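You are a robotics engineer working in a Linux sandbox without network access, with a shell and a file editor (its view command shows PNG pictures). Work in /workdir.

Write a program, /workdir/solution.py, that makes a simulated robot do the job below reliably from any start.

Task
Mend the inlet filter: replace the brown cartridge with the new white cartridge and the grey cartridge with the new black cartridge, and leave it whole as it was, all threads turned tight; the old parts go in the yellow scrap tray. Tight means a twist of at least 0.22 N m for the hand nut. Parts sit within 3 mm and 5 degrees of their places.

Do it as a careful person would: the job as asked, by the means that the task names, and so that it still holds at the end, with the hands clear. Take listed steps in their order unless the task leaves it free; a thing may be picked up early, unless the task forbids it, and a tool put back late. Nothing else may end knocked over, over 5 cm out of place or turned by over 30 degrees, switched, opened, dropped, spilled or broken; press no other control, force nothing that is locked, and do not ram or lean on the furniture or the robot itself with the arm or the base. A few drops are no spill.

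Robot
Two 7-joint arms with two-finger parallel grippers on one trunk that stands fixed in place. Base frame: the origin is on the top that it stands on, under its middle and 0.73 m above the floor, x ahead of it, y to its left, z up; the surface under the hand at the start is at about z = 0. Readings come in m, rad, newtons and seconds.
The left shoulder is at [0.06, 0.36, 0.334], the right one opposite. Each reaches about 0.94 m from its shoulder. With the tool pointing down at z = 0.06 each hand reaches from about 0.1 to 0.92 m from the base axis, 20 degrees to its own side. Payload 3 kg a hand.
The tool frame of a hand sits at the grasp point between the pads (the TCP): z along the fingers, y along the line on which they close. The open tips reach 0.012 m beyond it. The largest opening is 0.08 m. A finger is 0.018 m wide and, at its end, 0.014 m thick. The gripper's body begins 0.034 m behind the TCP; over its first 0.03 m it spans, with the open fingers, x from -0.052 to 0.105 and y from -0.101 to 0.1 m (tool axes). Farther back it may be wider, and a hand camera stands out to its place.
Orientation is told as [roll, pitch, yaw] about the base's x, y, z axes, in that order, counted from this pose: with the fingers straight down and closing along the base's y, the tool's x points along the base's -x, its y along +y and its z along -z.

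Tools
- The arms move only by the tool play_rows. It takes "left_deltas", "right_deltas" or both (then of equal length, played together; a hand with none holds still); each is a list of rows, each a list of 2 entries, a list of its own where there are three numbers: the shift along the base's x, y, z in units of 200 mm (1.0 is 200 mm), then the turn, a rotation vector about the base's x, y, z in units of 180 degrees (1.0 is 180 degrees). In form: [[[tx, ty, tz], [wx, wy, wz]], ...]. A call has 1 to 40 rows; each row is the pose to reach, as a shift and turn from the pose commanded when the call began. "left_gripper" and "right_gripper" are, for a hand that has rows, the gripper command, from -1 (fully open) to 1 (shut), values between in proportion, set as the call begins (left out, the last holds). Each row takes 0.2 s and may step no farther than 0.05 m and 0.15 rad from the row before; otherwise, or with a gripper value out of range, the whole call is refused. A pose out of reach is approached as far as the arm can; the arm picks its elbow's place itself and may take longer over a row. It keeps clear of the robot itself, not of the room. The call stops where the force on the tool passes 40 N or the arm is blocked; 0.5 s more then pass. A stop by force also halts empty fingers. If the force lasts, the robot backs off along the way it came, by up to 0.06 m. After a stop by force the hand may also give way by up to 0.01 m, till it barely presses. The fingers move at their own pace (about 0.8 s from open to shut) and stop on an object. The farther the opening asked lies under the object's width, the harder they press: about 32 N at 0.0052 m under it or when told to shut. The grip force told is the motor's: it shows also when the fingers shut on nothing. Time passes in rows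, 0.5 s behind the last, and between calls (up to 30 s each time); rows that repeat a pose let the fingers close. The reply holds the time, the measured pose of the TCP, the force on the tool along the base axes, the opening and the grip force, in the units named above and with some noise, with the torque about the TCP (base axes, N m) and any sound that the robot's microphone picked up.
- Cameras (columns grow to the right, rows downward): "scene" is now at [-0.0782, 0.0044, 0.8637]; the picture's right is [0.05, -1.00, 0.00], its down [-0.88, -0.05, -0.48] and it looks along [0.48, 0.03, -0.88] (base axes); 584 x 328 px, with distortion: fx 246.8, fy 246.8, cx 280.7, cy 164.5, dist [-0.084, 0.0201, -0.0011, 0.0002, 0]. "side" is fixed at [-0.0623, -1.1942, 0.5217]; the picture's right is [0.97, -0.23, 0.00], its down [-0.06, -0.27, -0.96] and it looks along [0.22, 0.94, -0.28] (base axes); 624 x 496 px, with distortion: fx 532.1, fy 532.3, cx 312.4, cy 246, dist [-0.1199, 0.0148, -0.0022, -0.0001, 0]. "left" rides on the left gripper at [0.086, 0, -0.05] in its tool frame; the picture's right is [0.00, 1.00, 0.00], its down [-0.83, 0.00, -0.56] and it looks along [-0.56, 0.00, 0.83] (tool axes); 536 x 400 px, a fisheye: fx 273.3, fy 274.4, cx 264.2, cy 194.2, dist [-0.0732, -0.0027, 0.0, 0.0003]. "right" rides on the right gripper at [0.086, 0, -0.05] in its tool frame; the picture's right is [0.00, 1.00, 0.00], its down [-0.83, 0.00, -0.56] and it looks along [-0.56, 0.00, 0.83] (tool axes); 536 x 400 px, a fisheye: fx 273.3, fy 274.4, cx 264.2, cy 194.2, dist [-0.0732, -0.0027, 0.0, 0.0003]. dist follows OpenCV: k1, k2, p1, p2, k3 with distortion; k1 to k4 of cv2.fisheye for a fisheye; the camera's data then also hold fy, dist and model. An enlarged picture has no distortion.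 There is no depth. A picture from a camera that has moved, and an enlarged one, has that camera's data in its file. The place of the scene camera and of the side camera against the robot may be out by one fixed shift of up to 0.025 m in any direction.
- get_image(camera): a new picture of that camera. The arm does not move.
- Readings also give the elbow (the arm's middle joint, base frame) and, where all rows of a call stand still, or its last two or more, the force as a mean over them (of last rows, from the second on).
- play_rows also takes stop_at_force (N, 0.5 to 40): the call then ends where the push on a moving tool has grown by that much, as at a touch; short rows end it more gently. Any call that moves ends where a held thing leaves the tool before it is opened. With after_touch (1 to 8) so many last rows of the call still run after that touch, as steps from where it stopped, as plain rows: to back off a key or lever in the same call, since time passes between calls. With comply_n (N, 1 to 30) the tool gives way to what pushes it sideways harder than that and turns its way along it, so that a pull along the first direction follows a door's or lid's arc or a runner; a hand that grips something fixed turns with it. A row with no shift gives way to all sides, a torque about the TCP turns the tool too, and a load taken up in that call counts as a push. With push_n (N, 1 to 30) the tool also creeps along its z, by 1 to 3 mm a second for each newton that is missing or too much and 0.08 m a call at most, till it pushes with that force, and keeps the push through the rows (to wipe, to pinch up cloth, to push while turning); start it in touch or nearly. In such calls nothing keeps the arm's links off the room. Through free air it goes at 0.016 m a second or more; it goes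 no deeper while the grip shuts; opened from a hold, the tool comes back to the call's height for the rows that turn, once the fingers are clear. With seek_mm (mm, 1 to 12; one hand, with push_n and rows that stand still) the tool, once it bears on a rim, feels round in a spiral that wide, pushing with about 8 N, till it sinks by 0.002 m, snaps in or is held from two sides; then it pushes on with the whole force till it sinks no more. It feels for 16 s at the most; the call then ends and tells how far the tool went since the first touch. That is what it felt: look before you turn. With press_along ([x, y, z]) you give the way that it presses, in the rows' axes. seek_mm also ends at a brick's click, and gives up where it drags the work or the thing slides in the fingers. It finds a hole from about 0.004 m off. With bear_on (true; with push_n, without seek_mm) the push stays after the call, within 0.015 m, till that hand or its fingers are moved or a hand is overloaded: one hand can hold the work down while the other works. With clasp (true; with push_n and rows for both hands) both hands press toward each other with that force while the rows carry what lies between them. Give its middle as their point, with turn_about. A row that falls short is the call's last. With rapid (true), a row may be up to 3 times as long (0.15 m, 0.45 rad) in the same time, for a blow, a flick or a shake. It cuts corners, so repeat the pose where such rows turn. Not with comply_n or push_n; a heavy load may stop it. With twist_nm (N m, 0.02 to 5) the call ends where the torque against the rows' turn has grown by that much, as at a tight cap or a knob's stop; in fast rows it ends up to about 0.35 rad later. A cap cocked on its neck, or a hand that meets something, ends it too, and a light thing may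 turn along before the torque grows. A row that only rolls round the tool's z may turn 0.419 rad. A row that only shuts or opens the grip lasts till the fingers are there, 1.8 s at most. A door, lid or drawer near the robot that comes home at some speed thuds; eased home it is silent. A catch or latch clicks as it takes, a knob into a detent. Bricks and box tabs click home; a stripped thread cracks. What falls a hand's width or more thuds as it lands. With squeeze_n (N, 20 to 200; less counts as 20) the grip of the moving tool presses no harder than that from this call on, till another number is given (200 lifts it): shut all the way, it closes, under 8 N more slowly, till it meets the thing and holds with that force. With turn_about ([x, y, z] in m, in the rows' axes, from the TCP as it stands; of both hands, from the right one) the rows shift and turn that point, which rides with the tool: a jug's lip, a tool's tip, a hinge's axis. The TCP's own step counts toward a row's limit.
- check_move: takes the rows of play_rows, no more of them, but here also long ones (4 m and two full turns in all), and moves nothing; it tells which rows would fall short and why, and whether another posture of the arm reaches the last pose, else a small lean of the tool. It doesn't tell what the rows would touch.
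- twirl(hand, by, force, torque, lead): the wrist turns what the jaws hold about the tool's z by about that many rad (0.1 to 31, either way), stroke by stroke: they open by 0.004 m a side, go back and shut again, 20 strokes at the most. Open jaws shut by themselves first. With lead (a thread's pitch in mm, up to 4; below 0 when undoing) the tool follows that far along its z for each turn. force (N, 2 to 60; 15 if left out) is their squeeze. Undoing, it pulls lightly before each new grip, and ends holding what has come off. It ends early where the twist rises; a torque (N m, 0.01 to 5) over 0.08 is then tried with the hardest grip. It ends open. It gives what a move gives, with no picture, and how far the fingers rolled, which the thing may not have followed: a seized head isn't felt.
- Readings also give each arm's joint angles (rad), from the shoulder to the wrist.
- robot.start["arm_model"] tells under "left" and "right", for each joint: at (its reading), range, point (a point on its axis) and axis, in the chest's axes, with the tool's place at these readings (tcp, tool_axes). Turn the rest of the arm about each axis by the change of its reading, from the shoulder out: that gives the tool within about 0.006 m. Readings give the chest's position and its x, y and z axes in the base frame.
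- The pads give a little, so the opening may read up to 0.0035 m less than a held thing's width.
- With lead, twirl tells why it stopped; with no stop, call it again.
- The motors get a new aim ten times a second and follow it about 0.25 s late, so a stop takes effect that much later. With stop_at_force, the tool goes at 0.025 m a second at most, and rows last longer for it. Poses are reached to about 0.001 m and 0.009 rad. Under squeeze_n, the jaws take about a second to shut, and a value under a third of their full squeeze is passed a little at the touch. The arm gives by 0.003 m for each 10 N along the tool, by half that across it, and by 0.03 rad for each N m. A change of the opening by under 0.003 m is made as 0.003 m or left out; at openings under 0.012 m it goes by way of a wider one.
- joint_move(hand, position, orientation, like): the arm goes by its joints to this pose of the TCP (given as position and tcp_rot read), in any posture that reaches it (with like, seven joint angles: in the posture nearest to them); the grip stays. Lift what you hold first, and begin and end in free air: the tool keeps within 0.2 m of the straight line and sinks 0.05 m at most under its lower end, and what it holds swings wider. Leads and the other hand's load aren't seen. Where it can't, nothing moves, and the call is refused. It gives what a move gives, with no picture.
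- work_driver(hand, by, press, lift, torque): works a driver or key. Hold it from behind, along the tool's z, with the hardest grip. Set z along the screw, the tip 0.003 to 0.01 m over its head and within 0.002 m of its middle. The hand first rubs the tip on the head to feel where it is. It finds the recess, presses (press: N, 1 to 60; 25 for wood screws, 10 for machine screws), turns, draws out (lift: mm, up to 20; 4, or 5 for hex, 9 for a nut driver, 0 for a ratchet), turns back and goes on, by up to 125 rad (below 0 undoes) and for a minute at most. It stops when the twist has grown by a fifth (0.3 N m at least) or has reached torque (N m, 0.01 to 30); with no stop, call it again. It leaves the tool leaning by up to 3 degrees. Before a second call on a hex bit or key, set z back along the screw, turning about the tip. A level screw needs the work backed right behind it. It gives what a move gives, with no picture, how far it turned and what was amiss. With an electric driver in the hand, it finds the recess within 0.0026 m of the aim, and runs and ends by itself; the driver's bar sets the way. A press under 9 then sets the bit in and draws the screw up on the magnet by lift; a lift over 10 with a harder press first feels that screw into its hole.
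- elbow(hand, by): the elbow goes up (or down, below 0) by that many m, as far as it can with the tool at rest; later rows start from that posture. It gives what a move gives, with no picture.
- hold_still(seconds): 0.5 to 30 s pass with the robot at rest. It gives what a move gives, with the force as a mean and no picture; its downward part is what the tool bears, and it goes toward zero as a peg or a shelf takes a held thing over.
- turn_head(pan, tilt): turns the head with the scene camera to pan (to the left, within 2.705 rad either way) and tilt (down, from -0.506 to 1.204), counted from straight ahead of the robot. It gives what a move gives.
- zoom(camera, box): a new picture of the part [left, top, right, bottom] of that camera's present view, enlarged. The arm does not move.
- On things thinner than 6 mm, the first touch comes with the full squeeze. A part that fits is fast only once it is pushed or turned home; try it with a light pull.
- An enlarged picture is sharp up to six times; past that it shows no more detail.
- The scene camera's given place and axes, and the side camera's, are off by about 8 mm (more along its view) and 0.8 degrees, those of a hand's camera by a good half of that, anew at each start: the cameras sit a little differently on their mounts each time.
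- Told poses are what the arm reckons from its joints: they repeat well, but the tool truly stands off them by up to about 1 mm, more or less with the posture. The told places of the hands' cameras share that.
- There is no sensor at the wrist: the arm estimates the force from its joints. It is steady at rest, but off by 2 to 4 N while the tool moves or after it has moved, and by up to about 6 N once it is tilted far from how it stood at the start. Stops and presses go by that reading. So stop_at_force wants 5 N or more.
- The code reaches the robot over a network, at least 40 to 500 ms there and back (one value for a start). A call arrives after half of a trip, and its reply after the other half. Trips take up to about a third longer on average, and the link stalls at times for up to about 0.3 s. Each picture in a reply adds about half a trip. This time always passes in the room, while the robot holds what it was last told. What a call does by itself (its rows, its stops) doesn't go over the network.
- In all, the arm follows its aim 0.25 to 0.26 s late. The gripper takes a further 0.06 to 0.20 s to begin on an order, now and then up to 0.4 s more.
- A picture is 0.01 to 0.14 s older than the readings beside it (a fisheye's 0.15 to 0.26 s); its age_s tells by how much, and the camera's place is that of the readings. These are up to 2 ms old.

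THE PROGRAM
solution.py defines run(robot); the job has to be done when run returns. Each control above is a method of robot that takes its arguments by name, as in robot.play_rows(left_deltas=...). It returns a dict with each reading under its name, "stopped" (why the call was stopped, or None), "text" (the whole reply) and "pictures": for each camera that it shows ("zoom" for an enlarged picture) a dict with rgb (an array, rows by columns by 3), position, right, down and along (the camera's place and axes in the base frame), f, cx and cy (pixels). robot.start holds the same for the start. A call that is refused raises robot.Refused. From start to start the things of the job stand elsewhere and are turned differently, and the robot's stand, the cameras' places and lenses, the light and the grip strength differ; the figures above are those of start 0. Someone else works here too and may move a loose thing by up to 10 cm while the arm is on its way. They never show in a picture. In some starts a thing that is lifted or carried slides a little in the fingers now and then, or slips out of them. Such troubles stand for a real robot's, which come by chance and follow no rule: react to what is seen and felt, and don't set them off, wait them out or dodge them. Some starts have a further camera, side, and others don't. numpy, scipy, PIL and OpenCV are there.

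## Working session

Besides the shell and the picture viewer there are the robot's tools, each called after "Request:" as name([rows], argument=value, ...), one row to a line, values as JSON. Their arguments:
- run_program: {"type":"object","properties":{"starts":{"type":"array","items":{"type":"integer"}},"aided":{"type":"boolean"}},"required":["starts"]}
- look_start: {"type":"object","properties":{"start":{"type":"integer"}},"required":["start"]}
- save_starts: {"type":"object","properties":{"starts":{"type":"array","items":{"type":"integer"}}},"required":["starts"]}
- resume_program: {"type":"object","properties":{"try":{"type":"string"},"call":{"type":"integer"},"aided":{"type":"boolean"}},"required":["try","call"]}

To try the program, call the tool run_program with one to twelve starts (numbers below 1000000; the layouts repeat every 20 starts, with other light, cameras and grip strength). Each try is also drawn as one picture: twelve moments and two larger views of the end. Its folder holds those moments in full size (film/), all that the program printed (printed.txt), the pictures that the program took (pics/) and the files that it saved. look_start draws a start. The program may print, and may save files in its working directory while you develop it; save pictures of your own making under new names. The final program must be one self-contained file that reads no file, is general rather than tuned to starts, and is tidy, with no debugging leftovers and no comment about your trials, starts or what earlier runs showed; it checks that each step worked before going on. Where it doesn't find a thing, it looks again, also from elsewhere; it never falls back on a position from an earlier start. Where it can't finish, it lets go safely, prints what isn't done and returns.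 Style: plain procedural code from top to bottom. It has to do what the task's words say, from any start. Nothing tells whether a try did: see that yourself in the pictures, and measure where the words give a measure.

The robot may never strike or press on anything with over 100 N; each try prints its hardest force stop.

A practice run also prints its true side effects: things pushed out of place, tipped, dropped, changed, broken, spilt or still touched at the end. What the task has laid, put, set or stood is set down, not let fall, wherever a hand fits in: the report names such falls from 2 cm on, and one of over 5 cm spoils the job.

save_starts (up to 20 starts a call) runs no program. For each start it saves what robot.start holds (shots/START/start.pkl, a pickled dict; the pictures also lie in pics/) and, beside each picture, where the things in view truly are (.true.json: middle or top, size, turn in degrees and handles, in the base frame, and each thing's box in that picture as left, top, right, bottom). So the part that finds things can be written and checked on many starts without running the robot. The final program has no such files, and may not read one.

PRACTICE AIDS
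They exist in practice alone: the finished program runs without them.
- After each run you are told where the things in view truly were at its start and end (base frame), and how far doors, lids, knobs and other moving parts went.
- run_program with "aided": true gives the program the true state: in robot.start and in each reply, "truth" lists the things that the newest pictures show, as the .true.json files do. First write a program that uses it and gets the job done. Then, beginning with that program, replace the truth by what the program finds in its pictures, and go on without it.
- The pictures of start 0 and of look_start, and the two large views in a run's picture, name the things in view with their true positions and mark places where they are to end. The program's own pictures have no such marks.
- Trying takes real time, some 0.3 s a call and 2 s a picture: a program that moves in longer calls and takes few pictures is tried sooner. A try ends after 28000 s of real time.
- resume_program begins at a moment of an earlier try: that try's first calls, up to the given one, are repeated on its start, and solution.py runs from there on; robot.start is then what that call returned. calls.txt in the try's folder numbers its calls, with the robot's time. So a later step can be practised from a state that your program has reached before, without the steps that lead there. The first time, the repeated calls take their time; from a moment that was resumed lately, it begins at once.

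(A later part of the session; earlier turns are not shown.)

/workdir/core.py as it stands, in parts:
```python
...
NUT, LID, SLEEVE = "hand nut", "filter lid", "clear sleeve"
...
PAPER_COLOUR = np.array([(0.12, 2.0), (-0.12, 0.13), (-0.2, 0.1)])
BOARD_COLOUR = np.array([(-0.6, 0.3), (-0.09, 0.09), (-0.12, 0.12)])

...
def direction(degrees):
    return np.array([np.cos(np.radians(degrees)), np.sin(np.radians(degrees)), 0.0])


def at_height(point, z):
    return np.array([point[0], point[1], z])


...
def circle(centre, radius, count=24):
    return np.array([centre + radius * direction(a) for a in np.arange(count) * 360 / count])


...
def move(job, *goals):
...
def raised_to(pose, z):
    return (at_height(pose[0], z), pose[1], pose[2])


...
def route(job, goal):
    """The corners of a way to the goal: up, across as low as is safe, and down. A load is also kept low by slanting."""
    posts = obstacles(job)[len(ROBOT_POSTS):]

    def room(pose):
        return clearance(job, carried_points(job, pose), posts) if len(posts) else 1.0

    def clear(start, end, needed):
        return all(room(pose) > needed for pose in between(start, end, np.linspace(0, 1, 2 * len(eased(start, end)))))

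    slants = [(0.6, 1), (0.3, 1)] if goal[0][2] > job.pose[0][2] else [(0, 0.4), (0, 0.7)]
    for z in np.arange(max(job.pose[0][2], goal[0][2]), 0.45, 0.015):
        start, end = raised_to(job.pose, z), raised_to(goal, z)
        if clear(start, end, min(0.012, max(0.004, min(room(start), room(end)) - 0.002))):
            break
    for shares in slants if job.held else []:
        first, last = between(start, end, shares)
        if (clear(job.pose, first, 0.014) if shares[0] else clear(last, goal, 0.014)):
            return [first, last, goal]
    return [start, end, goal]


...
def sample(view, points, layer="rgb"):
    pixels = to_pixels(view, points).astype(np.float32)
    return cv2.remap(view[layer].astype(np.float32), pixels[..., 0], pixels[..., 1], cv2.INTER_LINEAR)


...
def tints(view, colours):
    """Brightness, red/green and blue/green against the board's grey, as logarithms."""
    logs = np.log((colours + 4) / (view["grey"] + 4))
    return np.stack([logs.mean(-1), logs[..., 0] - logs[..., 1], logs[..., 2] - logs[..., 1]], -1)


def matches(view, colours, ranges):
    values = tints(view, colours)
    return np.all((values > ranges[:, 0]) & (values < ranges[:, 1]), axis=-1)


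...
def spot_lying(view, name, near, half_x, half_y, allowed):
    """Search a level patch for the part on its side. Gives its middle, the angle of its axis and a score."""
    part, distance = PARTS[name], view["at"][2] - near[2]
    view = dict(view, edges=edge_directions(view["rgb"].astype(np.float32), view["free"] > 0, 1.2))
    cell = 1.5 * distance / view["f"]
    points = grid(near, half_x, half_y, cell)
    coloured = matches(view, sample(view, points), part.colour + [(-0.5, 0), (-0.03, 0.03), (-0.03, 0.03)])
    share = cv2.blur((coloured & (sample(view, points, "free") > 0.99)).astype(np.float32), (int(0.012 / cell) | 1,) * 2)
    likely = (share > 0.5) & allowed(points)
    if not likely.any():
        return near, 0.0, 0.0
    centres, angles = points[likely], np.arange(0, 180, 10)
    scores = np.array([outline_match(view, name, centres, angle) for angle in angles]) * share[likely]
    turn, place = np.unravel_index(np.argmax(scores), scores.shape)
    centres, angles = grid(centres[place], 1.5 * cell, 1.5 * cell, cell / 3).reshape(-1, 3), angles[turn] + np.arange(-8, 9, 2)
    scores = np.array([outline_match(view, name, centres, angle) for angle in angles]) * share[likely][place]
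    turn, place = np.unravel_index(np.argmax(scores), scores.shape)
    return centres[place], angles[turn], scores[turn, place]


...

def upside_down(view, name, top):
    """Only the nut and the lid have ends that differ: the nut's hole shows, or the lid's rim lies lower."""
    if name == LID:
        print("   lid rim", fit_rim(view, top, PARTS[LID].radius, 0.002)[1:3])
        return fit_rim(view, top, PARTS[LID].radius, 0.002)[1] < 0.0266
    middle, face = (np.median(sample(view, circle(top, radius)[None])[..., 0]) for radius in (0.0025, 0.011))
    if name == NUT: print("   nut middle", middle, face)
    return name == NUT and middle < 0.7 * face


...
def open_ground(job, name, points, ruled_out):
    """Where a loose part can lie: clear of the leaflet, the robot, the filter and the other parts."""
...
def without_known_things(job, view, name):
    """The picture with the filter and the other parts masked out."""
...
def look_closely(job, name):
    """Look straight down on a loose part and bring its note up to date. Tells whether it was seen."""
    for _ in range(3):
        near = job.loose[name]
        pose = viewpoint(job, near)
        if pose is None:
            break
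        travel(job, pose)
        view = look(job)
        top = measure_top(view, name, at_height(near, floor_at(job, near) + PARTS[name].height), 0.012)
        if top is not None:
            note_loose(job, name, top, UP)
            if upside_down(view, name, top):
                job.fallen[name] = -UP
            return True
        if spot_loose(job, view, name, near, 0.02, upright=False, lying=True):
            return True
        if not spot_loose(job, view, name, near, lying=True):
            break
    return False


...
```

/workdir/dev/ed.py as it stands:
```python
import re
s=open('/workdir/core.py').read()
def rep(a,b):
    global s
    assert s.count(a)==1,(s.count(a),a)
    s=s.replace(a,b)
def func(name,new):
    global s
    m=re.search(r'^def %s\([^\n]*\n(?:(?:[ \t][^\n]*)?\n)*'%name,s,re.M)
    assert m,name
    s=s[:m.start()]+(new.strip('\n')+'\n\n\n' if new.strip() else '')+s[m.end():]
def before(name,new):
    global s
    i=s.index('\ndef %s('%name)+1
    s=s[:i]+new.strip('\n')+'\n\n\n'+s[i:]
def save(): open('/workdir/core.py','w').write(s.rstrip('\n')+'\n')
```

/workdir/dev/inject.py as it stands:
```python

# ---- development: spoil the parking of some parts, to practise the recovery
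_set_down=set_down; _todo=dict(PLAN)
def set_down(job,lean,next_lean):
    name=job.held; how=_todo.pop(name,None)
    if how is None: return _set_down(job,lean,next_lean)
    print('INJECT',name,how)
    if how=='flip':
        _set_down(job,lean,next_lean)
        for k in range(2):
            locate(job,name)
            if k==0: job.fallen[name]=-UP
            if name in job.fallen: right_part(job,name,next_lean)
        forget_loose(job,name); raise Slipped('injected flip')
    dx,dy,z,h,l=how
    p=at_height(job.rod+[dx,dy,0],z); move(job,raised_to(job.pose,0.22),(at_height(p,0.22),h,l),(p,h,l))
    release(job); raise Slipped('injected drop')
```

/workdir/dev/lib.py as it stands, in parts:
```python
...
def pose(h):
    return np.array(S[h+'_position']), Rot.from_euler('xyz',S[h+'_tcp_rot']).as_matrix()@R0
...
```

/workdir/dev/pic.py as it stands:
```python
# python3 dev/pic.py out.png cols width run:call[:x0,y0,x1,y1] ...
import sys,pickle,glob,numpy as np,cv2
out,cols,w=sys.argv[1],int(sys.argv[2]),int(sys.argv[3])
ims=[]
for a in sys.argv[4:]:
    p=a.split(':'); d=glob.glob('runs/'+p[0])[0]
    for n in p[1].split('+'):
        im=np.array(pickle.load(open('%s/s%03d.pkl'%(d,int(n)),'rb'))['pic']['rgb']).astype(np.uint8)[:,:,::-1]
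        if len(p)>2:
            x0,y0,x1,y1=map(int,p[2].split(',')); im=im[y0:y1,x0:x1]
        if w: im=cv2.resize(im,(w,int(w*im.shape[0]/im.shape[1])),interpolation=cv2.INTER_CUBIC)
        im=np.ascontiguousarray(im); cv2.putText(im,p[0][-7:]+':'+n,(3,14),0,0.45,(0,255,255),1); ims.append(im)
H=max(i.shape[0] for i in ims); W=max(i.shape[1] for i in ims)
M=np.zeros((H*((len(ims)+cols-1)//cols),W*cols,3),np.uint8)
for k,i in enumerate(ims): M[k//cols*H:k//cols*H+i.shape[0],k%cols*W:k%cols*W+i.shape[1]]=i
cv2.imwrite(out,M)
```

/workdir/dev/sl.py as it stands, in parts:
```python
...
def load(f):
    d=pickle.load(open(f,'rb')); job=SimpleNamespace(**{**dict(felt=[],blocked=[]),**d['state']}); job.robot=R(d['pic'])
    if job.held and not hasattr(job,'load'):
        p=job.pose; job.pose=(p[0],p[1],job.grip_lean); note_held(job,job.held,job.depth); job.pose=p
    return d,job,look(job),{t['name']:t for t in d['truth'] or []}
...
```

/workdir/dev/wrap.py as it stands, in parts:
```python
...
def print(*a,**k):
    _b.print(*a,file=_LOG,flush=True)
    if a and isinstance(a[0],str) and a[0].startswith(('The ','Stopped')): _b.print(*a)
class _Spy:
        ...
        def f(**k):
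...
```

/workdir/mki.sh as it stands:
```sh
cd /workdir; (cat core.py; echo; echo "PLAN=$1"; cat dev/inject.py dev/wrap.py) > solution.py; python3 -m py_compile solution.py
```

```bash
cd /workdir && python3 - <<'E'
exec(open('dev/ed.py').read())
rep("for z in np.arange(max(job.pose[0][2], goal[0][2]), 0.45, 0.015):","for z in max(job.pose[0][2], goal[0][2]) + np.arange(0, 0.35, 0.015):")
save()
E
sh mki.sh "{LID:'flip',SLEEVE:(0.0,-0.12,0.2,120,-20),ORANGE:(0.04,0.2,0.06,150,-25)}"
```

```text
(no output)
```

Request:
run_program(starts=[2], aided=true)

```text
start 2: the program ran to its end; ended at 1232 s after 373 calls; force stops 2, the hardest at 40 N; side effects: wf head tipped; wf head was pushed out of place; picture: runs/027_start2/film.png
truly, at the start (base frame, m): white cartridge middle [0.41, 0.274, 0.023], turned 36.0 degrees; black cartridge middle [0.313, 0.285, 0.023], turned 103.0 degrees; strainer disc middle [0.272, -0.025, 0.097], turned -90.0 degrees; orange cartridge middle [0.272, -0.025, 0.113], turned -90.0 degrees; clear sleeve middle [0.272, -0.025, 0.085], turned -90.0 degrees; filter lid middle [0.272, -0.025, 0.133], turned -90.0 degrees; hand nut middle [0.272, -0.025, 0.153], turned -90.0 degrees; brown cartridge middle [0.272, -0.025, 0.057], turned -90.0 degrees; grey cartridge middle [0.272, -0.025, 0.079], turned -90.0 degrees; scrap tray top [0.342, -0.245, 0.016], turned -90.0 degrees; filter leaflet middle [0.544, -0.006, 0.133], turned -90.0 degrees; yellow scrap tray middle [0.342, -0.245, 0.023], turned -90.0 degrees; blue handkerchief middle [0.801, 0.353, 0.071], its own corners [[0.741, 0.231, 0.071], [0.918, 0.29, 0.071], [0.86, 0.469, 0.071], [0.683, 0.41, 0.071]], 100% lying open; small yellow t-shirt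 middle [0.357, 0.479, 0.028], its own corners (two of the hem, then the upper outer ends) [[0.294, 0.497, 0.002], [0.323, 0.41, 0.002], [0.353, 0.383, 0.001], [0.313, 0.561, 0.001]], the middle of its top edge [0.457, 0.458, 0.002], 20% lying open
truly, at the end (base frame, m): white cartridge middle [0.41, 0.275, 0.023], turned 36.0 degrees; black cartridge middle [0.313, 0.285, 0.023], turned 103.0 degrees; strainer disc middle [0.268, -0.177, 0.039], turned 72.0 degrees; orange cartridge middle [0.267, -0.193, 0.035], turned 48.0 degrees; clear sleeve middle [0.461, -0.289, 0.027], turned 78.0 degrees; filter lid middle [0.18, 0.153, 0.021], turned -6.0 degrees; hand nut middle [0.302, 0.105, 0.023], turned -3.0 degrees; brown cartridge middle [0.271, -0.139, 0.053], turned 83.0 degrees; grey cartridge middle [0.269, -0.16, 0.045], turned 71.0 degrees; scrap tray top [0.344, -0.245, 0.016], turned -91.0 degrees; filter leaflet middle [0.545, -0.006, 0.133], turned -90.0 degrees
The filter lid: injected flip. Trying again.
The clear sleeve: injected drop. Trying again.
The clear sleeve: the arm fell short. Trying again.
The clear sleeve: the arm fell short. Trying again.
The clear sleeve: the arm fell short. Trying again.
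The clear sleeve: the arm fell short. Trying again.
The clear sleeve: the arm fell short. Trying again.
The clear sleeve: stopped in row 27 (left hand): the force on the tool passed its limit at 40 N (the readings are from after the stop); the commanded pose is now the measured one. Trying again.
The clear sleeve: stopped in row 26 (left hand): the force on the tool passed its limit at 40 N (the readings are from after the stop); the commanded pose is now the measured one. Trying again.
Stopped: the clear sleeve could not be brought to the board. Not done: clear sleeve to the board.
```

```bash
cd /workdir && awk '/STEP filter lid/,0' runs/027_start2/log.txt | cut -c1-260 | head -150
```

```text
STEP filter lid board 265.7
      #38 picture by survey
        true hand nut [300. 108.  23.   0.] was [272. -25. 153.   0.]
   tray namespace(centre=array([ 0.34183875, -0.2482338 ,  0.016     ]), angle=np.float64(90.21647301058708))
   spot white cartridge 0.012 [0.41  0.273 0.034] 0.96
   spot black cartridge 0.012 [0.313 0.285 0.034] 0.7
   spot hand nut 0.012 [0.301 0.106 0.034] 0.9
      #41 picture by look_at_rod
   rod filter lid 0.142 [272.  -24.9 155. ] 5.32 0.98 top [-0.2  0.3] 27.04 0.89 1.0
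   grip filter lid 290.3 [0.2718, -0.0251, 0.1447] 0.0533 35.9
INJECT filter lid flip
   park filter lid [0.202 0.181 0.033] (140, np.float64(50.0))
   carry [192, 192, 57] [110, 131, 140]
      #53 picture by look_closely
        true filter lid [201. 182.  21.   0.] was [272. -24. 133.   0.]
   lid rim (np.float64(0.026578032729551358), np.float64(0.7))
   right filter lid [0.2008 0.1815 0.0275] (180, 52) [-0. -0. -1.] -30
   grip filter lid 319.3 [0.2008, 0.1815, 0.0276] 0.054 35.6
   park filter lid [0.343 0.177 0.041] (210, -30)
   carry [57, 66, 66, 66] [180, 198, 210, 210]
      #68 picture by look_closely
        true filter lid [373. 196.  21.   0.] was [201. 182.  21.   0.]
   spot lying filter lid 0.02 [0.361 0.199 0.04 ] 130 0.29
   spot filter lid 0.12 [0.373 0.196 0.03 ] 0.97
      #71 picture by look_closely
   lid rim (np.float64(0.026579909804325286), np.float64(0.675))
   right filter lid [0.3735 0.1957 0.0275] (210, -30) [-0. -0. -1.] 52
   grip filter lid 374.3 [0.3738, 0.1954, 0.0277] 0.054 35.9
   park filter lid [0.32  0.177 0.041] (220, 52)
   carry [57, 66, 66, 66] [210, 216, 220, 220]
The filter lid: injected flip. Trying again.
   unwound [0.3803, 0.1001, 0.4496] [0.004, 0.005, 0.0] [0.155, -0.517, 0.422, 2.231, 0.208, 1.398, 0.49]
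      #89 picture by look_at_rod
        true filter lid [294. 151.  21.   0.] was [373. 196.  21.   0.]
   rod filter lid 0.142 [271.9 -25.1 155. ] 4.7 0.71 top [ 2.6 -0.4] 27.64 0.48 0.07
   rod filter lid 0.148 [271.9 -25.1 155. ] 4.7 0.71 top [ 2.4 -0.3] 26.45 0.47 0.15
   rod filter lid 0.15899999999999997 [271.9 -25.1 155. ] 4.7 0.71 top [2.2 2.1] 26.72 0.36 0.07
      #91 picture by look_at_rod
   rod filter lid 0.142 [271.7 -25.  155. ] 5.18 0.78 top [-0.2 -1.6] 27.3 0.42 0.1
   rod filter lid 0.148 [271.7 -25.  155. ] 5.18 0.78 top [-2.8 -0.7] 27.05 0.38 0.17
   rod filter lid 0.15899999999999997 [271.7 -25.  155. ] 5.18 0.78 top [-1.6  2. ] 27.66 0.32 0.1
      #93 picture by look_at_rod
   rod filter lid 0.142 [271.2 -25.  155. ] 4.35 0.66 top [1.2 1.7] 26.53 0.48 0.15
   rod filter lid 0.148 [271.2 -25.  155. ] 4.35 0.66 top [ 1.7 -1.8] 26.72 0.38 0.1
   rod filter lid 0.15899999999999997 [271.2 -25.  155. ] 4.35 0.66 top [-3.7 -0.8] 25.87 0.33 0.08
      #96 picture by survey
   tray namespace(centre=array([ 0.34170217, -0.24772071,  0.016     ]), angle=np.float64(89.73351385557469))
   spot white cartridge 0.012 [0.41  0.273 0.034] 0.96
   spot black cartridge 0.012 [0.313 0.284 0.034] 0.7
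   spot hand nut 0.012 [0.301 0.104 0.034] 0.84
      #100 picture by survey
   spot filter lid 0.48 [0.294 0.151 0.03 ] 0.9
      #103 picture by look_closely
   lid rim (np.float64(0.02719434497448817), np.float64(0.65))
   pick filter lid [0.2946 0.1514 0.0325] (140, 50)
      #107 picture by pick_up
   grip filter lid 454.1 [0.294, 0.1511, 0.0326] 0.054 35.6
   park filter lid [0.178 0.156 0.033] (140, np.float64(50.0))
   carry [62, 107, 107, 57] [140, 140, 140, 140]
STEP clear sleeve board 466.7
      #119 picture by survey
        true filter lid [178. 155.  21.   0.] was [294. 151.  21.   0.]
   tray namespace(centre=array([ 0.34093485, -0.24740288,  0.016     ]), angle=np.float64(89.3435725809767))
   spot white cartridge 0.012 [0.41  0.273 0.034] 0.96
   spot black cartridge 0.012 [0.313 0.284 0.034] 0.73
   spot hand nut 0.012 [0.301 0.105 0.034] 0.93
   spot filter lid 0.012 [0.178 0.155 0.03 ] 0.84
      #122 picture by look_at_rod
   rod clear sleeve 0.13 [271.9 -25.  155. ] 4.93 0.77 top [0.  0.4] 27.37 0.78 0.03
   grip clear sleeve 492.1 [0.2715, -0.0257, 0.1246] 0.0538 35.9
INJECT clear sleeve (0.0, -0.12, 0.2, 120, -20)
The clear sleeve: injected drop. Trying again.
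   unwound [0.3797, 0.1004, 0.45] [-0.002, 0.0, 0.002] [0.164, -0.52, 0.414, 2.236, 0.206, 1.391, 0.492]
      #134 picture by look_at_rod
        true strainer disc [ 268. -177.   39.  110.] was [272. -24.  97.   0.]
        true orange cartridge [ 267. -193.   35.  110.] was [272. -25. 113.   0.]
        true clear sleeve [ 461. -287.   27.   90.] was [272. -24.  85.   0.]
        true filter lid [180. 153.  20.   0.] was [178. 155.  21.   0.]
        true hand nut [302. 105.  23.   0.] was [300. 107.  23.   0.]
        true brown cartridge [ 271. -140.   53.  110.] was [272. -24.  57.   0.]
        true grey cartridge [ 269. -161.   45.  110.] was [272. -24.  79.   0.]
        true filter head [ 269. -166.   44.  110.] was [272. -24.  84.   0.]
        true yellow scrap tray [ 344. -245.   22.    0.] was [ 342. -245.   23.    0.]
   rod clear sleeve 0.13 [272.4 -22.3 155. ] 4.13 0.47 top [ 0.2 -3.7] 29.23 0.3 1.0
   rod clear sleeve 0.136 [272.4 -22.3 155. ] 4.13 0.47 top [-1.4 -3.9] 28.21 0.3 1.0
      #136 picture by look_at_rod
   rod clear sleeve 0.13 [274.9 -23.1 155. ] 4.5 0.47 top [-2.1 -2.2] 29.42 0.37 1.0
   rod clear sleeve 0.136 [274.9 -23.1 155. ] 4.5 0.47 top [-2.4 -2.7] 28.96 0.32 1.0
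      #138 picture by look_at_rod
   rod clear sleeve 0.13 [269.6 -26.3 155. ] 5.03 0.45 top [1.7 1.5] 29.36 0.31 1.0
   rod clear sleeve 0.136 [269.6 -26.3 155. ] 5.03 0.45 top [1.9 0.8] 29.26 0.29 1.0
      #141 picture by survey
   tray namespace(centre=array([ 0.34299498, -0.24777769,  0.016     ]), angle=np.float64(-89.77169565310008))
   spot white cartridge 0.012 [0.41  0.273 0.034] 0.96
   spot black cartridge 0.012 [0.313 0.284 0.034] 0.73
   spot hand nut 0.012 [0.302 0.103 0.034] 0.9
   spot filter lid 0.012 [0.18  0.152 0.03 ] 0.85
      #145 picture by survey
   spot clear sleeve 0.48 [ 0.272 -0.149  0.102] 0.3
   spot lying clear sleeve 0.48 [ 0.354 -0.113  0.04 ] 0 0.48
      #148 picture by look_closely
        true clear sleeve [ 461. -289.   27.   90.] was [ 461. -287.   27.   90.]
   spot lying clear sleeve 0.02 [ 0.352 -0.126  0.04 ] 168 0.35
   spot clear sleeve 0.12 [ 0.261 -0.094  0.102] 0.23
   spot lying clear sleeve 0.12 [ 0.35  -0.126  0.04 ] 168 0.34
      #151 picture by survey
   spot clear sleeve 0.48 [ 0.269 -0.147  0.102] 0.28
   spot lying clear sleeve 0.48 [ 0.415 -0.197  0.04 ] 100 0.39
      #155 picture by look_closely
   spot lying clear sleeve 0.02 [ 0.417 -0.205  0.028] 78 0.24
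   spot clear sleeve 0.12 [ 0.388 -0.135  0.09 ] 0.2
   spot lying clear sleeve 0.12 [ 0.374 -0.137  0.028] 170 0.25
      #159 picture by survey
   spot clear sleeve 0.48 [ 0.336 -0.119  0.102] 0.29
   spot lying clear sleeve 0.48 [ 0.114 -0.041  0.04 ] 92 0.39
      #162 picture by look_closely
   spot lying clear sleeve 0.02 [ 0.094 -0.05   0.028] 80 0.21
   spot clear sleeve 0.12 [0.155 0.071 0.09 ] 0.16
   spot lying clear sleeve 0.12 [0.067 0.028 0.028] 90 0.28
      #165 picture by survey
   spot clear sleeve 0.48 [ 0.337 -0.123  0.102] 0.29
   spot lying clear sleeve 0.48 [ 0.272 -0.278  0.04 ] 40 0.38
      #168 picture by survey
   spot clear sleeve 0.48 [ 0.109 -0.264  0.102] 0.25
   spot lying clear sleeve 0.48 [ 0.262 -0.162  0.04 ] 86 0.58
      #171 picture by look_closely
   spot lying clear sleeve 0.02 [ 0.265 -0.172  0.04 ] 90 0.41
   spot clear sleeve 0.12 [ 0.272 -0.178  0.102] 0.18
   spot lying clear sleeve 0.12 [ 0.265 -0.172  0.04 ] 90 0.41
      #174 picture by look_closely
   spot lying clear sleeve 0.02 [ 0.269 -0.173  0.04 ] 76 0.45
   spot clear sleeve 0.12 [ 0.384 -0.077  0.102] 0.16
   spot lying clear sleeve 0.12 [ 0.264 -0.173  0.04 ] 90 0.33
The clear sleeve: the arm fell short. Trying again.
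   unwound [0.3803, 0.1002, 0.4506] [0.0, 0.002, 0.002] [0.155, -0.518, 0.421, 2.232, 0.208, 1.395, 0.49]
      #181 picture by look_at_rod
   rod clear sleeve 0.13 [274.9 -22.3 155. ] 5.02 0.45 top [-2.2 -3.4] 29.19 0.32 1.0
   rod clear sleeve 0.136 [274.9 -22.3 155. ] 5.02 0.45 top [-2.4 -3.5] 27.97 0.32 1.0
      #183 picture by look_at_rod
   rod clear sleeve 0.13 [274.7 -23.5 155. ] 5.17 0.51 top [-2.5 -1.6] 29.4 0.36 1.0
   rod clear sleeve 0.136 [274.7 -23.5 155. ] 5.17 0.51 top [-2.7 -2.3] 28.75 0.34 1.0
      #185 picture by look_at_rod
   rod clear sleeve 0.13 [272.7 -24.5 155. ] 5.6 0.51 top [-2.4  0.1] 29.51 0.28 1.0
   rod clear sleeve 0.136 [272.7 -24.5 155. ] 5.6 0.51 top [-0.4 -0.2] 28.61 0.3 1.0
      #188 picture by survey
   tray namespace(centre=array([ 0.34331096, -0.24822285,  0.016     ]), angle=np.float64(90.28906255081407))
   spot white cartridge 0.012 [0.41  0.273 0.034] 0.96
   spot black cartridge 0.012 [0.313 0.284 0.034] 0.71
   spot hand nut 0.012 [0.302 0.103 0.034] 0.93
   spot filter lid 0.012 [0.18  0.152 0.03 ] 0.84
```

```bash
cd /workdir && python3 - <<'E'
exec(open('dev/ed.py').read())
func('upside_down','''
def shows_its_hole(view, top):
    """The nut is closed on top, so a dark middle means that it is upside down."""
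    middle, face = (np.median(sample(view, circle(top, radius)[None])[..., 0]) for radius in (0.0025, 0.011))
    return middle < 0.5 * face
''')
rep("if upside_down(view, name, top):","if name == NUT and shows_its_hole(view, top):")
save()
s=open('dev/inject.py').read()
s=s.replace("move(job,raised_to(job.pose,0.22),(at_height(p,0.22),h,l),(p,h,l))","Z=max(0.22,job.pose[0][2]); move(job,raised_to(job.pose,Z),(at_height(p,Z),job.pose[1],job.pose[2]),(p,h,l))")
open('dev/inject.py','w').write(s)
E
sh mki.sh "{SLEEVE:(0.0,0.16,0.2,120,35),ORANGE:(0.04,-0.11,0.06,150,-25),GREY:(0,0,0,0,0)}"
```

```text
(no output)
```

Request:
run_program(starts=[2], aided=true)

```text
start 2: the program ran to its end; ended at 569 s after 146 calls; force stops 0; side effects: none; picture: runs/028_start2/film.png
truly, at the start (base frame, m): white cartridge middle [0.41, 0.274, 0.023], turned 36.0 degrees; black cartridge middle [0.313, 0.285, 0.023], turned 103.0 degrees; strainer disc middle [0.272, -0.025, 0.097], turned -90.0 degrees; orange cartridge middle [0.272, -0.025, 0.113], turned -90.0 degrees; clear sleeve middle [0.272, -0.025, 0.085], turned -90.0 degrees; filter lid middle [0.272, -0.025, 0.133], turned -90.0 degrees; hand nut middle [0.272, -0.025, 0.153], turned -90.0 degrees; brown cartridge middle [0.272, -0.025, 0.057], turned -90.0 degrees; grey cartridge middle [0.272, -0.025, 0.079], turned -90.0 degrees; scrap tray top [0.342, -0.245, 0.016], turned -90.0 degrees; filter leaflet middle [0.544, -0.006, 0.133], turned -90.0 degrees; yellow scrap tray middle [0.342, -0.245, 0.023], turned -90.0 degrees; blue handkerchief middle [0.801, 0.353, 0.071], its own corners [[0.741, 0.231, 0.071], [0.918, 0.29, 0.071], [0.86, 0.469, 0.071], [0.683, 0.41, 0.071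]], 100% lying open; small yellow t-shirt middle [0.357, 0.479, 0.028], its own corners (two of the hem, then the upper outer ends) [[0.294, 0.497, 0.002], [0.323, 0.41, 0.002], [0.353, 0.383, 0.001], [0.313, 0.561, 0.001]], the middle of its top edge [0.457, 0.458, 0.002], 20% lying open
truly, at the end (base frame, m): white cartridge middle [0.41, 0.274, 0.023], turned 36.0 degrees; black cartridge middle [0.313, 0.285, 0.023], turned 103.0 degrees; strainer disc middle [0.272, -0.024, 0.097], turned -90.0 degrees; orange cartridge middle [0.271, -0.025, 0.113], turned -89.0 degrees; clear sleeve middle [0.288, 0.064, 0.044], turned 17.0 degrees; filter lid middle [0.226, 0.157, 0.021], turned -59.0 degrees; hand nut middle [0.33, 0.083, 0.023], turned -1.0 degrees; brown cartridge middle [0.272, -0.025, 0.057], turned -90.0 degrees; grey cartridge middle [0.272, -0.024, 0.079], turned -89.0 degrees; scrap tray top [0.342, -0.245, 0.016], turned -90.0 degrees; filter leaflet middle [0.544, -0.006, 0.133], turned -90.0 degrees; filter head middle [0.272, -0.025, 0.084], turned -90.0 degrees
The clear sleeve: injected drop. Trying again.
Stopped: the clear sleeve was not found. Not done: clear sleeve to the board.
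```

```bash
cd /workdir && awk '/INJECT/,0' runs/028_start2/log.txt | cut -c1-220 | head -80
```

```text
INJECT clear sleeve (0.0, 0.16, 0.2, 120, 35)
      #62 ['heard: thud']
The clear sleeve: injected drop. Trying again.
   unwound [0.3804, 0.1, 0.45] [0.003, 0.001, 0.002] [0.155, -0.517, 0.422, 2.232, 0.206, 1.395, 0.492]
      #68 picture by look_at_rod
        true clear sleeve [288.  64.  44.  85.] was [273. -24.  85.   0.]
   rod clear sleeve 0.13 [272.1 -25.3 155. ] 4.81 0.59 top [ 0.9 -0.5] 29.15 0.27 0.22
   rod clear sleeve 0.136 [272.1 -25.3 155. ] 4.81 0.59 top [-1.7 -0.4] 28.76 0.38 0.28
      #70 picture by look_at_rod
   rod clear sleeve 0.13 [272.2 -25.5 155. ] 5.01 0.8 top [-2.7  2.7] 27.89 0.32 0.21
   rod clear sleeve 0.136 [272.2 -25.5 155. ] 5.01 0.8 top [-2.9  2.8] 26.79 0.29 0.28
      #72 picture by look_at_rod
   rod clear sleeve 0.13 [271.4 -25.2 155. ] 4.55 0.62 top [0.4 3.2] 27.82 0.36 0.19
   rod clear sleeve 0.136 [271.4 -25.2 155. ] 4.55 0.62 top [-0.4  3. ] 26.78 0.41 0.25
      #75 picture by survey
   tray namespace(centre=array([ 0.34247189, -0.24620387,  0.016     ]), angle=np.float64(89.87906917730756))
   spot white cartridge 0.012 [0.411 0.275 0.034] 0.96
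   spot black cartridge 0.012 [0.313 0.286 0.034] 0.72
   spot hand nut 0.012 [0.331 0.083 0.034] 0.86
   spot filter lid 0.012 [0.226 0.157 0.03 ] 0.92
      #79 picture by survey
   spot clear sleeve 0.48 [0.265 0.024 0.102] 0.3
   spot lying clear sleeve 0.48 [ 0.353 -0.022  0.04 ] 0 0.4
      #82 picture by look_closely
   spot lying clear sleeve 0.02 [0.258 0.021 0.04 ] 116 0.18
   spot clear sleeve 0.12 [0.265 0.016 0.102] 0.25
   spot lying clear sleeve 0.12 [0.288 0.067 0.04 ] 148 0.44
      #85 picture by look_closely
   spot lying clear sleeve 0.02 [0.286 0.062 0.04 ] 150 0.42
   spot clear sleeve 0.12 [0.27  0.072 0.102] 0.21
   spot lying clear sleeve 0.12 [0.287 0.062 0.04 ] 158 0.45
      #88 picture by look_closely
   spot lying clear sleeve 0.02 [0.288 0.064 0.04 ] 142 0.48
   spot clear sleeve 0.12 [0.232 0.022 0.102] 0.22
   spot lying clear sleeve 0.12 [0.289 0.065 0.04 ] 140 0.49
      #91 picture by survey
   spot clear sleeve 0.48 [0.318 0.355 0.102] 0.27
   spot lying clear sleeve 0.48 [0.288 0.064 0.04 ] 146 0.45
      #94 picture by look_closely
   spot lying clear sleeve 0.02 [0.288 0.065 0.04 ] 142 0.45
   spot clear sleeve 0.12 [0.233 0.024 0.102] 0.21
   spot lying clear sleeve 0.12 [0.287 0.063 0.04 ] 164 0.44
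      #97 picture by look_closely
   spot lying clear sleeve 0.02 [0.288 0.065 0.04 ] 142 0.46
   spot clear sleeve 0.12 [0.271 0.07  0.102] 0.21
   spot lying clear sleeve 0.12 [0.285 0.061 0.04 ] 160 0.42
      #100 picture by look_closely
   spot lying clear sleeve 0.02 [0.289 0.065 0.04 ] 142 0.5
   spot clear sleeve 0.12 [0.232 0.022 0.102] 0.2
   spot lying clear sleeve 0.12 [0.289 0.065 0.04 ] 142 0.5
      #103 picture by survey
   spot clear sleeve 0.48 [0.266 0.059 0.102] 0.26
   spot lying clear sleeve 0.48 [ 0.119 -0.063  0.04 ] 90 0.41
      #104 left hand would fall short: row 14, 15, 16, 17, 18, 19, 20, 21, 22, 23, 24 (row 14: the arm would meet the other arm; short by 0.038 m and 0.0 rad; another posture of the arm reaches the last pose)
      #105 left hand would fall short: row 14, 15, 16, 17, 18, 19, 20, 21, 22, 23, 24 (row 14: the arm would meet the other arm; short by 0.029 m and 0.0 rad; another posture of the arm reaches the last pose)
      #108 picture by look_closely
   spot lying clear sleeve 0.02 [ 0.096 -0.052  0.028] 90 0.13
   spot clear sleeve 0.12 [ 0.024 -0.173  0.09 ] 0.19
   spot lying clear sleeve 0.12 [ 0.027 -0.181  0.028] 90 0.31
      #111 picture by survey
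   spot clear sleeve 0.48 [0.266 0.059 0.102] 0.25
   spot lying clear sleeve 0.48 [0.038 0.221 0.04 ] 88 0.36
      #114 picture by survey
   spot clear sleeve 0.48 [0.245 0.099 0.102] 0.26
   spot lying clear sleeve 0.48 [ 0.121 -0.475  0.04 ] 14 0.45
      #117 picture by survey
   spot clear sleeve 0.48 [ 0.109 -0.264  0.102] 0.25
   spot lying clear sleeve 0.48 [ 0.354 -0.335  0.04 ] 2 0.44
      #120 picture by look_closely
   spot lying clear sleeve 0.02 [ 0.352 -0.35   0.04 ] -2 0.44
   spot clear sleeve 0.12 [ 0.433 -0.294  0.102] 0.22
   spot lying clear sleeve 0.12 [ 0.352 -0.35   0.04 ] -2 0.45
      #123 picture by look_closely
   spot lying clear sleeve 0.02 [ 0.352 -0.351  0.04 ] 0 0.43
   spot clear sleeve 0.12 [ 0.432 -0.251  0.102] 0.22
   spot lying clear sleeve 0.12 [ 0.351 -0.351  0.04 ] 0 0.44
      #126 picture by look_closely
   spot lying clear sleeve 0.02 [ 0.351 -0.351  0.04 ] 0 0.44
   spot clear sleeve 0.12 [ 0.432 -0.252  0.102] 0.22
   spot lying clear sleeve 0.12 [ 0.351 -0.351  0.04 ] 0 0.43
```

```bash
cd /workdir && python3 dev/pic.py v/a.png 2 0 028_start2:79+85+88+100
```

```text
(no output)
```

View /workdir/v/a.png

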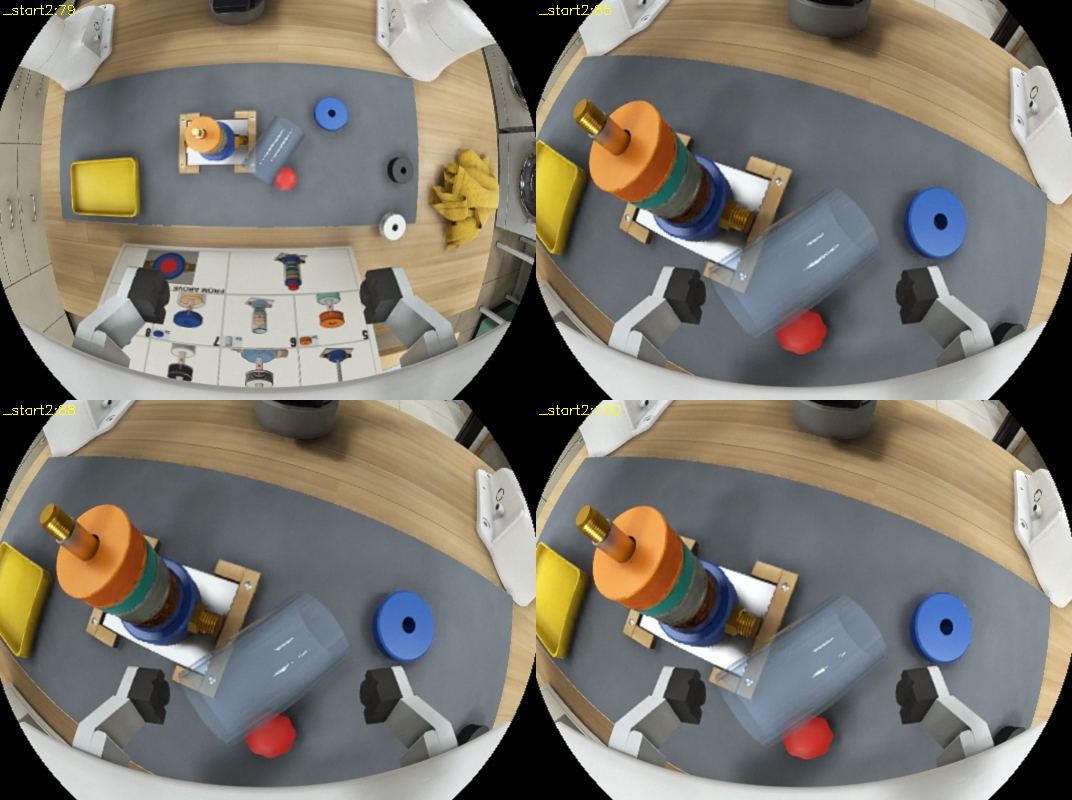

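```bash
cd /workdir && cat dev/sl.py; cat > dev/t8.py <<'E'
exec(open('dev/sl.py').read())
import glob
def stats(f,c,ang):
    d,job,view,truth=load(f)
    c=np.array(c); ax=direction(ang); ac=np.cross(ax,view['at']-c); ac/=np.linalg.norm(ac)
    al=np.linspace(-0.035,0.035,15)[:,None,None]*ax
    ins=c+al+np.linspace(-0.02,0.02,9)[None,:,None]*ac
    o1=c+al+np.linspace(0.032,0.04,3)[None,:,None]*ac; o2=c+al-np.linspace(0.032,0.04,3)[None,:,None]*ac
    t=[np.median(tints(view,sample(view,p)).reshape(-1,3),0) for p in (ins,o1,o2)]
    print(f[5:],c,ang,*[np.round(x,2) for x in t])
for n in (79,85,88,91,100): stats('runs/028_start2/s%03d.pkl'%n,(0.288,0.064,0.04),148)
stats('runs/028_start2/s120.pkl',(0.352,-0.35,0.04),0)
stats('runs/028_start2/s079.pkl',(0.353,-0.022,0.04),0)
stats('runs/028_start2/s103.pkl',(0.119,-0.063,0.04),90)
stats('runs/028_start2/s117.pkl',(0.354,-0.335,0.04),2)
for n in (141,145,151,165): 
    d,job,view,truth=load('runs/027_start2/s%03d.pkl'%n); print([t for t in d['truth'] if t['name']==SLEEVE])
E
python3 dev/t8.py; python3 dev/pic.py v/a.png 2 0 027_start2:145+165
```

```text
import sys; sys.path.insert(0,'.')
import pickle,glob,numpy as np,cv2
from core import *
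import core
class R:
    def __init__(s,p): s.p=p
    def get_image(s,**k): return {'pictures':{'left':s.p}}
def load(f):
    d=pickle.load(open(f,'rb')); job=SimpleNamespace(**{**dict(felt=[],blocked=[]),**d['state']}); job.robot=R(d['pic'])
    if job.held and not hasattr(job,'load'):
        p=job.pose; job.pose=(p[0],p[1],job.grip_lean); note_held(job,job.held,job.depth); job.pose=p
    return d,job,look(job),{t['name']:t for t in d['truth'] or []}
def sleeve_shots():
    out=[]
    for f in sorted(glob.glob('runs/0[12]*/s*.pkl')):
        d=pickle.load(open(f,'rb'))
        T={t['name']:t for t in d['truth'] or []}
        if SLEEVE in T and abs(T[SLEEVE]['centre'][2]-0.057)<0.002 and d['state']['held']!=SLEEVE and 'stack' in d['state'] and 'leaflet' in d['state']:
            c=np.array(T[SLEEVE]['centre']); p=np.array(d['pic']['position']); out.append((f,d['by'][1],np.linalg.norm((c-p)[:2])))
    return out
if __name__=='__main__':
    S=sleeve_shots(); pickle.dump(S,open('dev/sleeve.pkl','wb')); print(len(S))
    ims=[]; seen=set()
    for f,by,dist in S:
        run=f.split('/')[1]; kind='top' if dist<0.02 else 'obl' if by in('survey','look_at_rod') else None
        if kind is None or (run,kind) in seen or run[:3]<'019': continue
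        d,job,v,T=load(f); c=np.array(T[SLEEVE]['centre']); px=to_pixels(v,c).astype(int)
        if not(60<px[0]<476 and 60<px[1]<300): continue
        seen.add((run,kind))
        t=tints(v,cv2.GaussianBlur(v['rgb'].astype(np.float32),(0,0),1.2)); sl=np.s_[px[1]-60:px[1]+60,px[0]-60:px[0]+60]
        b=np.clip(128+(t[...,2]-t[...,1])[sl]*700,0,255).astype(np.uint8)
        a=np.clip(v['rgb'][sl][...,::-1],0,255).astype(np.uint8)
        ims.append(np.vstack([a,np.dstack([b]*3)]))
    while len(ims)%9: ims.append(ims[0]*0)
    cv2.imwrite('v/a.png',cv2.resize(np.vstack([np.hstack(ims[k:k+9]) for k in range(0,len(ims),9)]),None,fx=1.3,fy=1.3))
593
028_start2/s079.pkl [0.288 0.064 0.04 ] 148 [ 0.12 -0.05  0.11] [-0.07  0.01  0.03] [-0.12  0.08 -0.03]
028_start2/s085.pkl [0.288 0.064 0.04 ] 148 [ 0.24 -0.08  0.12] [-0.29 -0.01  0.04] [-0.31  0.09 -0.07]
028_start2/s088.pkl [0.288 0.064 0.04 ] 148 [ 0.24 -0.07  0.12] [-0.22 -0.    0.05] [-0.26  0.08 -0.08]
028_start2/s091.pkl [0.288 0.064 0.04 ] 148 [ 0.12 -0.06  0.1 ] [-0.07  0.01  0.03] [-0.09  0.07 -0.04]
028_start2/s100.pkl [0.288 0.064 0.04 ] 148 [ 0.23 -0.07  0.12] [-0.2   0.    0.04] [-0.3   0.09 -0.05]
028_start2/s120.pkl [ 0.352 -0.35   0.04 ] 0 [ 0.1  -0.01  0.07] [ 0.49  0.16 -0.18] [ 0.04  0.21 -1.34]
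028_start2/s079.pkl [ 0.353 -0.022  0.04 ] 0 [0.09 0.   0.04] [0.08 0.   0.04] [0.1  0.   0.04]
028_start2/s103.pkl [ 0.119 -0.063  0.04 ] 90 [ 0.21  0.18 -0.31] [-0.04 -0.01  0.03] [ 0.01  0.22 -0.34]
028_start2/s117.pkl [ 0.354 -0.335  0.04 ] 2 [-0.07 -0.01  0.03] [ 0.23  0.18 -0.29] [ 0.27  0.15 -0.85]
[{'name': 'clear sleeve', 'centre': [0.461, -0.287, 0.027], 'size': [0.055, 0.055, 0.09], 'yaw': 78.0, 'tilt': 90, 'foot_top_z': [-0.005, 0.059]}]
[{'name': 'clear sleeve', 'centre': [0.461, -0.287, 0.027], 'size': [0.055, 0.055, 0.09], 'yaw': 78.0, 'tilt': 90, 'foot_top_z': [-0.005, 0.059]}]
[{'name': 'clear sleeve', 'centre': [0.461, -0.289, 0.027], 'size': [0.055, 0.055, 0.09], 'yaw': 78.0, 'tilt': 90, 'foot_top_z': [-0.007, 0.06]}]
[{'name': 'clear sleeve', 'centre': [0.461, -0.289, 0.027], 'size': [0.055, 0.055, 0.09], 'yaw': 78.0, 'tilt': 90, 'foot_top_z': [-0.007, 0.06]}]
```

View /workdir/v/a.png

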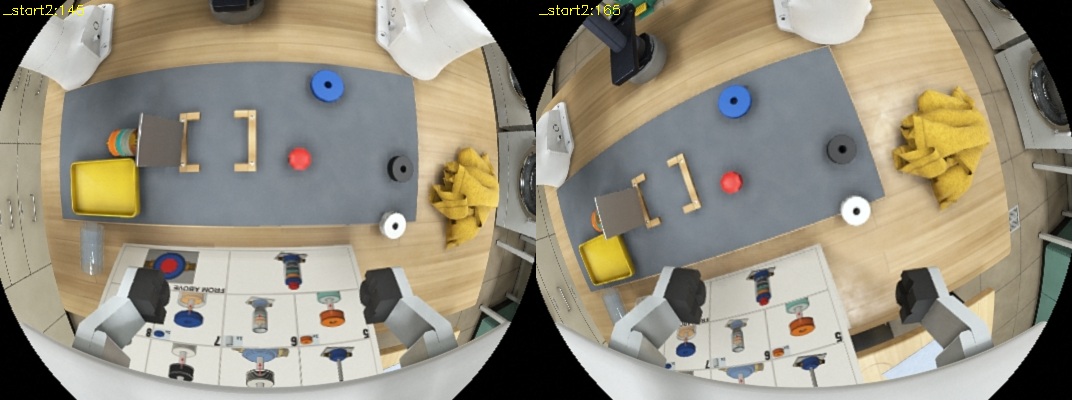

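```bash
cd /workdir && python3 - <<'E'
exec(open('dev/ed.py').read())
rep("""BOARD_COLOUR = ""","""SLEEVE_WALL_COLOUR = np.array([(-0.2, 0.8), (-0.2, -0.02), (0.06, 0.3)])
BOARD_COLOUR = """)
rep("""    coloured = matches(view, sample(view, points), part.colour + [(-0.5, 0), (-0.03, 0.03), (-0.03, 0.03)])
""","""    colour = SLEEVE_WALL_COLOUR if name == SLEEVE else part.colour + [(-0.5, 0), (-0.03, 0.03), (-0.03, 0.03)]
    coloured = matches(view, cv2.blur(sample(view, points), (3, 3)), colour)
""")
rep("""    return centres[place], angles[turn], scores[turn, place]
""","""    return centres[place], angles[turn], scores[turn, place] * (1.35 if name == SLEEVE else 1.0)
""")
save()
E
cat > dev/t8.py <<'E'
exec(open('dev/sl.py').read())
import glob
for f in sorted(glob.glob('runs/028_start2/s*.pkl')):
    if int(f[-7:-4])<79: continue
    d,job,view,truth=load(f)
    v=without_known_things(job,view,SLEEVE)
    print(f[-7:-4],d['by'][1],spot_lying(v,SLEEVE,at_height(job.board.centre,0.0395),0.3,0.48,lambda p:open_ground(job,SLEEVE,p,[])))
E
python3 dev/t8.py
```

```text
593
079 survey (array([0.28731008, 0.06489185, 0.0395    ]), np.int64(148), np.float64(0.5180295622841055))
082 look_closely (array([0.28912868, 0.06710904, 0.0395    ]), np.int64(150), np.float64(0.6211238676537226))
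085 look_closely (array([0.28559113, 0.06156824, 0.0395    ]), np.int64(150), np.float64(0.5800552000711188))
088 look_closely (array([0.28804262, 0.06497408, 0.0395    ]), np.int64(142), np.float64(0.6342785164350009))
091 survey (array([0.28783166, 0.06374777, 0.0395    ]), np.int64(146), np.float64(0.6118803672031558))
094 look_closely (array([0.28804595, 0.06435436, 0.0395    ]), np.int64(142), np.float64(0.598025884009042))
097 look_closely (array([0.28535954, 0.06151817, 0.0395    ]), np.int64(160), np.float64(0.570331573046483))
100 look_closely (array([0.28705285, 0.06337557, 0.0395    ]), np.int64(144), np.float64(0.6695424958362951))
103 survey (array([0.28285667, 0.05821349, 0.0395    ]), np.int64(146), np.float64(0.5626997719171145))
108 look_closely (array([ 0.274073  , -0.02398831,  0.0395    ]), 0.0, 0.0)
111 survey (array([0.27951292, 0.05592288, 0.0395    ]), np.int64(140), np.float64(0.5215385662569344))
114 survey (array([0.28694752, 0.06707279, 0.0395    ]), np.int64(150), np.float64(0.5840028131718684))
117 survey (array([0.28769173, 0.06707308, 0.0395    ]), np.int64(150), np.float64(0.5555518075726898))
120 look_closely (array([ 0.38788967, -0.3671796 ,  0.0395    ]), np.int64(116), np.float64(0.10397771825049949))
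123 look_closely (array([ 0.35167641, -0.35081436,  0.0395    ]), np.int64(0), np.float64(0.5038106016640698))
126 look_closely (array([ 0.35459054, -0.35107005,  0.0395    ]), np.int64(2), np.float64(0.3055123068072205))
129 survey (array([0.28672779, 0.06592822, 0.0395    ]), np.int64(144), np.float64(0.5335927189961379))
133 look_closely (array([0.27902382, 0.05753937, 0.0395    ]), np.int64(-2), np.float64(0.2597046730036532))
137 survey (array([0.28828041, 0.06604715, 0.0395    ]), np.int64(144), np.float64(0.5266347884148477))
140 survey (array([0.28716303, 0.06536759, 0.0395    ]), np.int64(148), np.float64(0.6334589905025655))
143 survey (array([0.28864879, 0.06536788, 0.0395    ]), np.int64(148), np.float64(0.6269312200555955))
```

```bash
cd /workdir && sh mki.sh "{SLEEVE:(0.0,0.16,0.2,120,35),ORANGE:(0.04,-0.11,0.06,150,-25)}"
```

```text
(no output)
```

Request:
run_program(starts=[2], aided=true)

```text
start 2: the program ran to its end; ended at 398 s after 85 calls; force stops 0; side effects: none; picture: runs/029_start2/film.png
truly, at the start (base frame, m): white cartridge middle [0.41, 0.274, 0.023], turned 36.0 degrees; black cartridge middle [0.313, 0.285, 0.023], turned 103.0 degrees; strainer disc middle [0.272, -0.025, 0.097], turned -90.0 degrees; orange cartridge middle [0.272, -0.025, 0.113], turned -90.0 degrees; clear sleeve middle [0.272, -0.025, 0.085], turned -90.0 degrees; filter lid middle [0.272, -0.025, 0.133], turned -90.0 degrees; hand nut middle [0.272, -0.025, 0.153], turned -90.0 degrees; brown cartridge middle [0.272, -0.025, 0.057], turned -90.0 degrees; grey cartridge middle [0.272, -0.025, 0.079], turned -90.0 degrees; scrap tray top [0.342, -0.245, 0.016], turned -90.0 degrees; filter leaflet middle [0.544, -0.006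, 0.133], turned -90.0 degrees; yellow scrap tray middle [0.342, -0.245, 0.023], turned -90.0 degrees; blue handkerchief middle [0.801, 0.353, 0.071], its own corners [[0.741, 0.231, 0.071], [0.918, 0.29, 0.071], [0.86, 0.469, 0.071], [0.683, 0.41, 0.071]], 100% lying open; small yellow t-shirt middle [0.357, 0.479, 0.028], its own corners (two of the hem, then the upper outer ends) [[0.294, 0.497, 0.002], [0.323, 0.41, 0.002], [0.353, 0.383, 0.001], [0.313, 0.561, 0.001]], the middle of its top edge [0.457, 0.458, 0.002], 20% lying open
truly, at the end (base frame, m): white cartridge middle [0.41, 0.274, 0.023], turned 36.0 degrees; black cartridge middle [0.313, 0.285, 0.023], turned 103.0 degrees; strainer disc middle [0.272, -0.025, 0.097], turned -89.0 degrees; orange cartridge middle [0.272, -0.025, 0.113], turned -89.0 degrees; clear sleeve middle [0.214, 0.093, 0.04], turned -97.0 degrees; filter lid middle [0.202, 0.182, 0.021], turned -59.0 degrees; hand nut middle [0.301, 0.108, 0.023], turned -1.0 degrees; brown cartridge middle [0.272, -0.025, 0.057], turned -90.0 degrees; grey cartridge middle [0.272, -0.024, 0.079], turned -89.0 degrees; scrap tray top [0.342, -0.245, 0.016], turned -90.0 degrees; filter leaflet middle [0.544, -0.006, 0.133], turned -90.0 degrees; filter head middle [0.272, -0.025, 0.084], turned -90.0 degrees
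The clear sleeve: injected drop. Trying again.
Stopped: there is no room for the hand at the clear sleeve. Not done: clear sleeve to the board.
```

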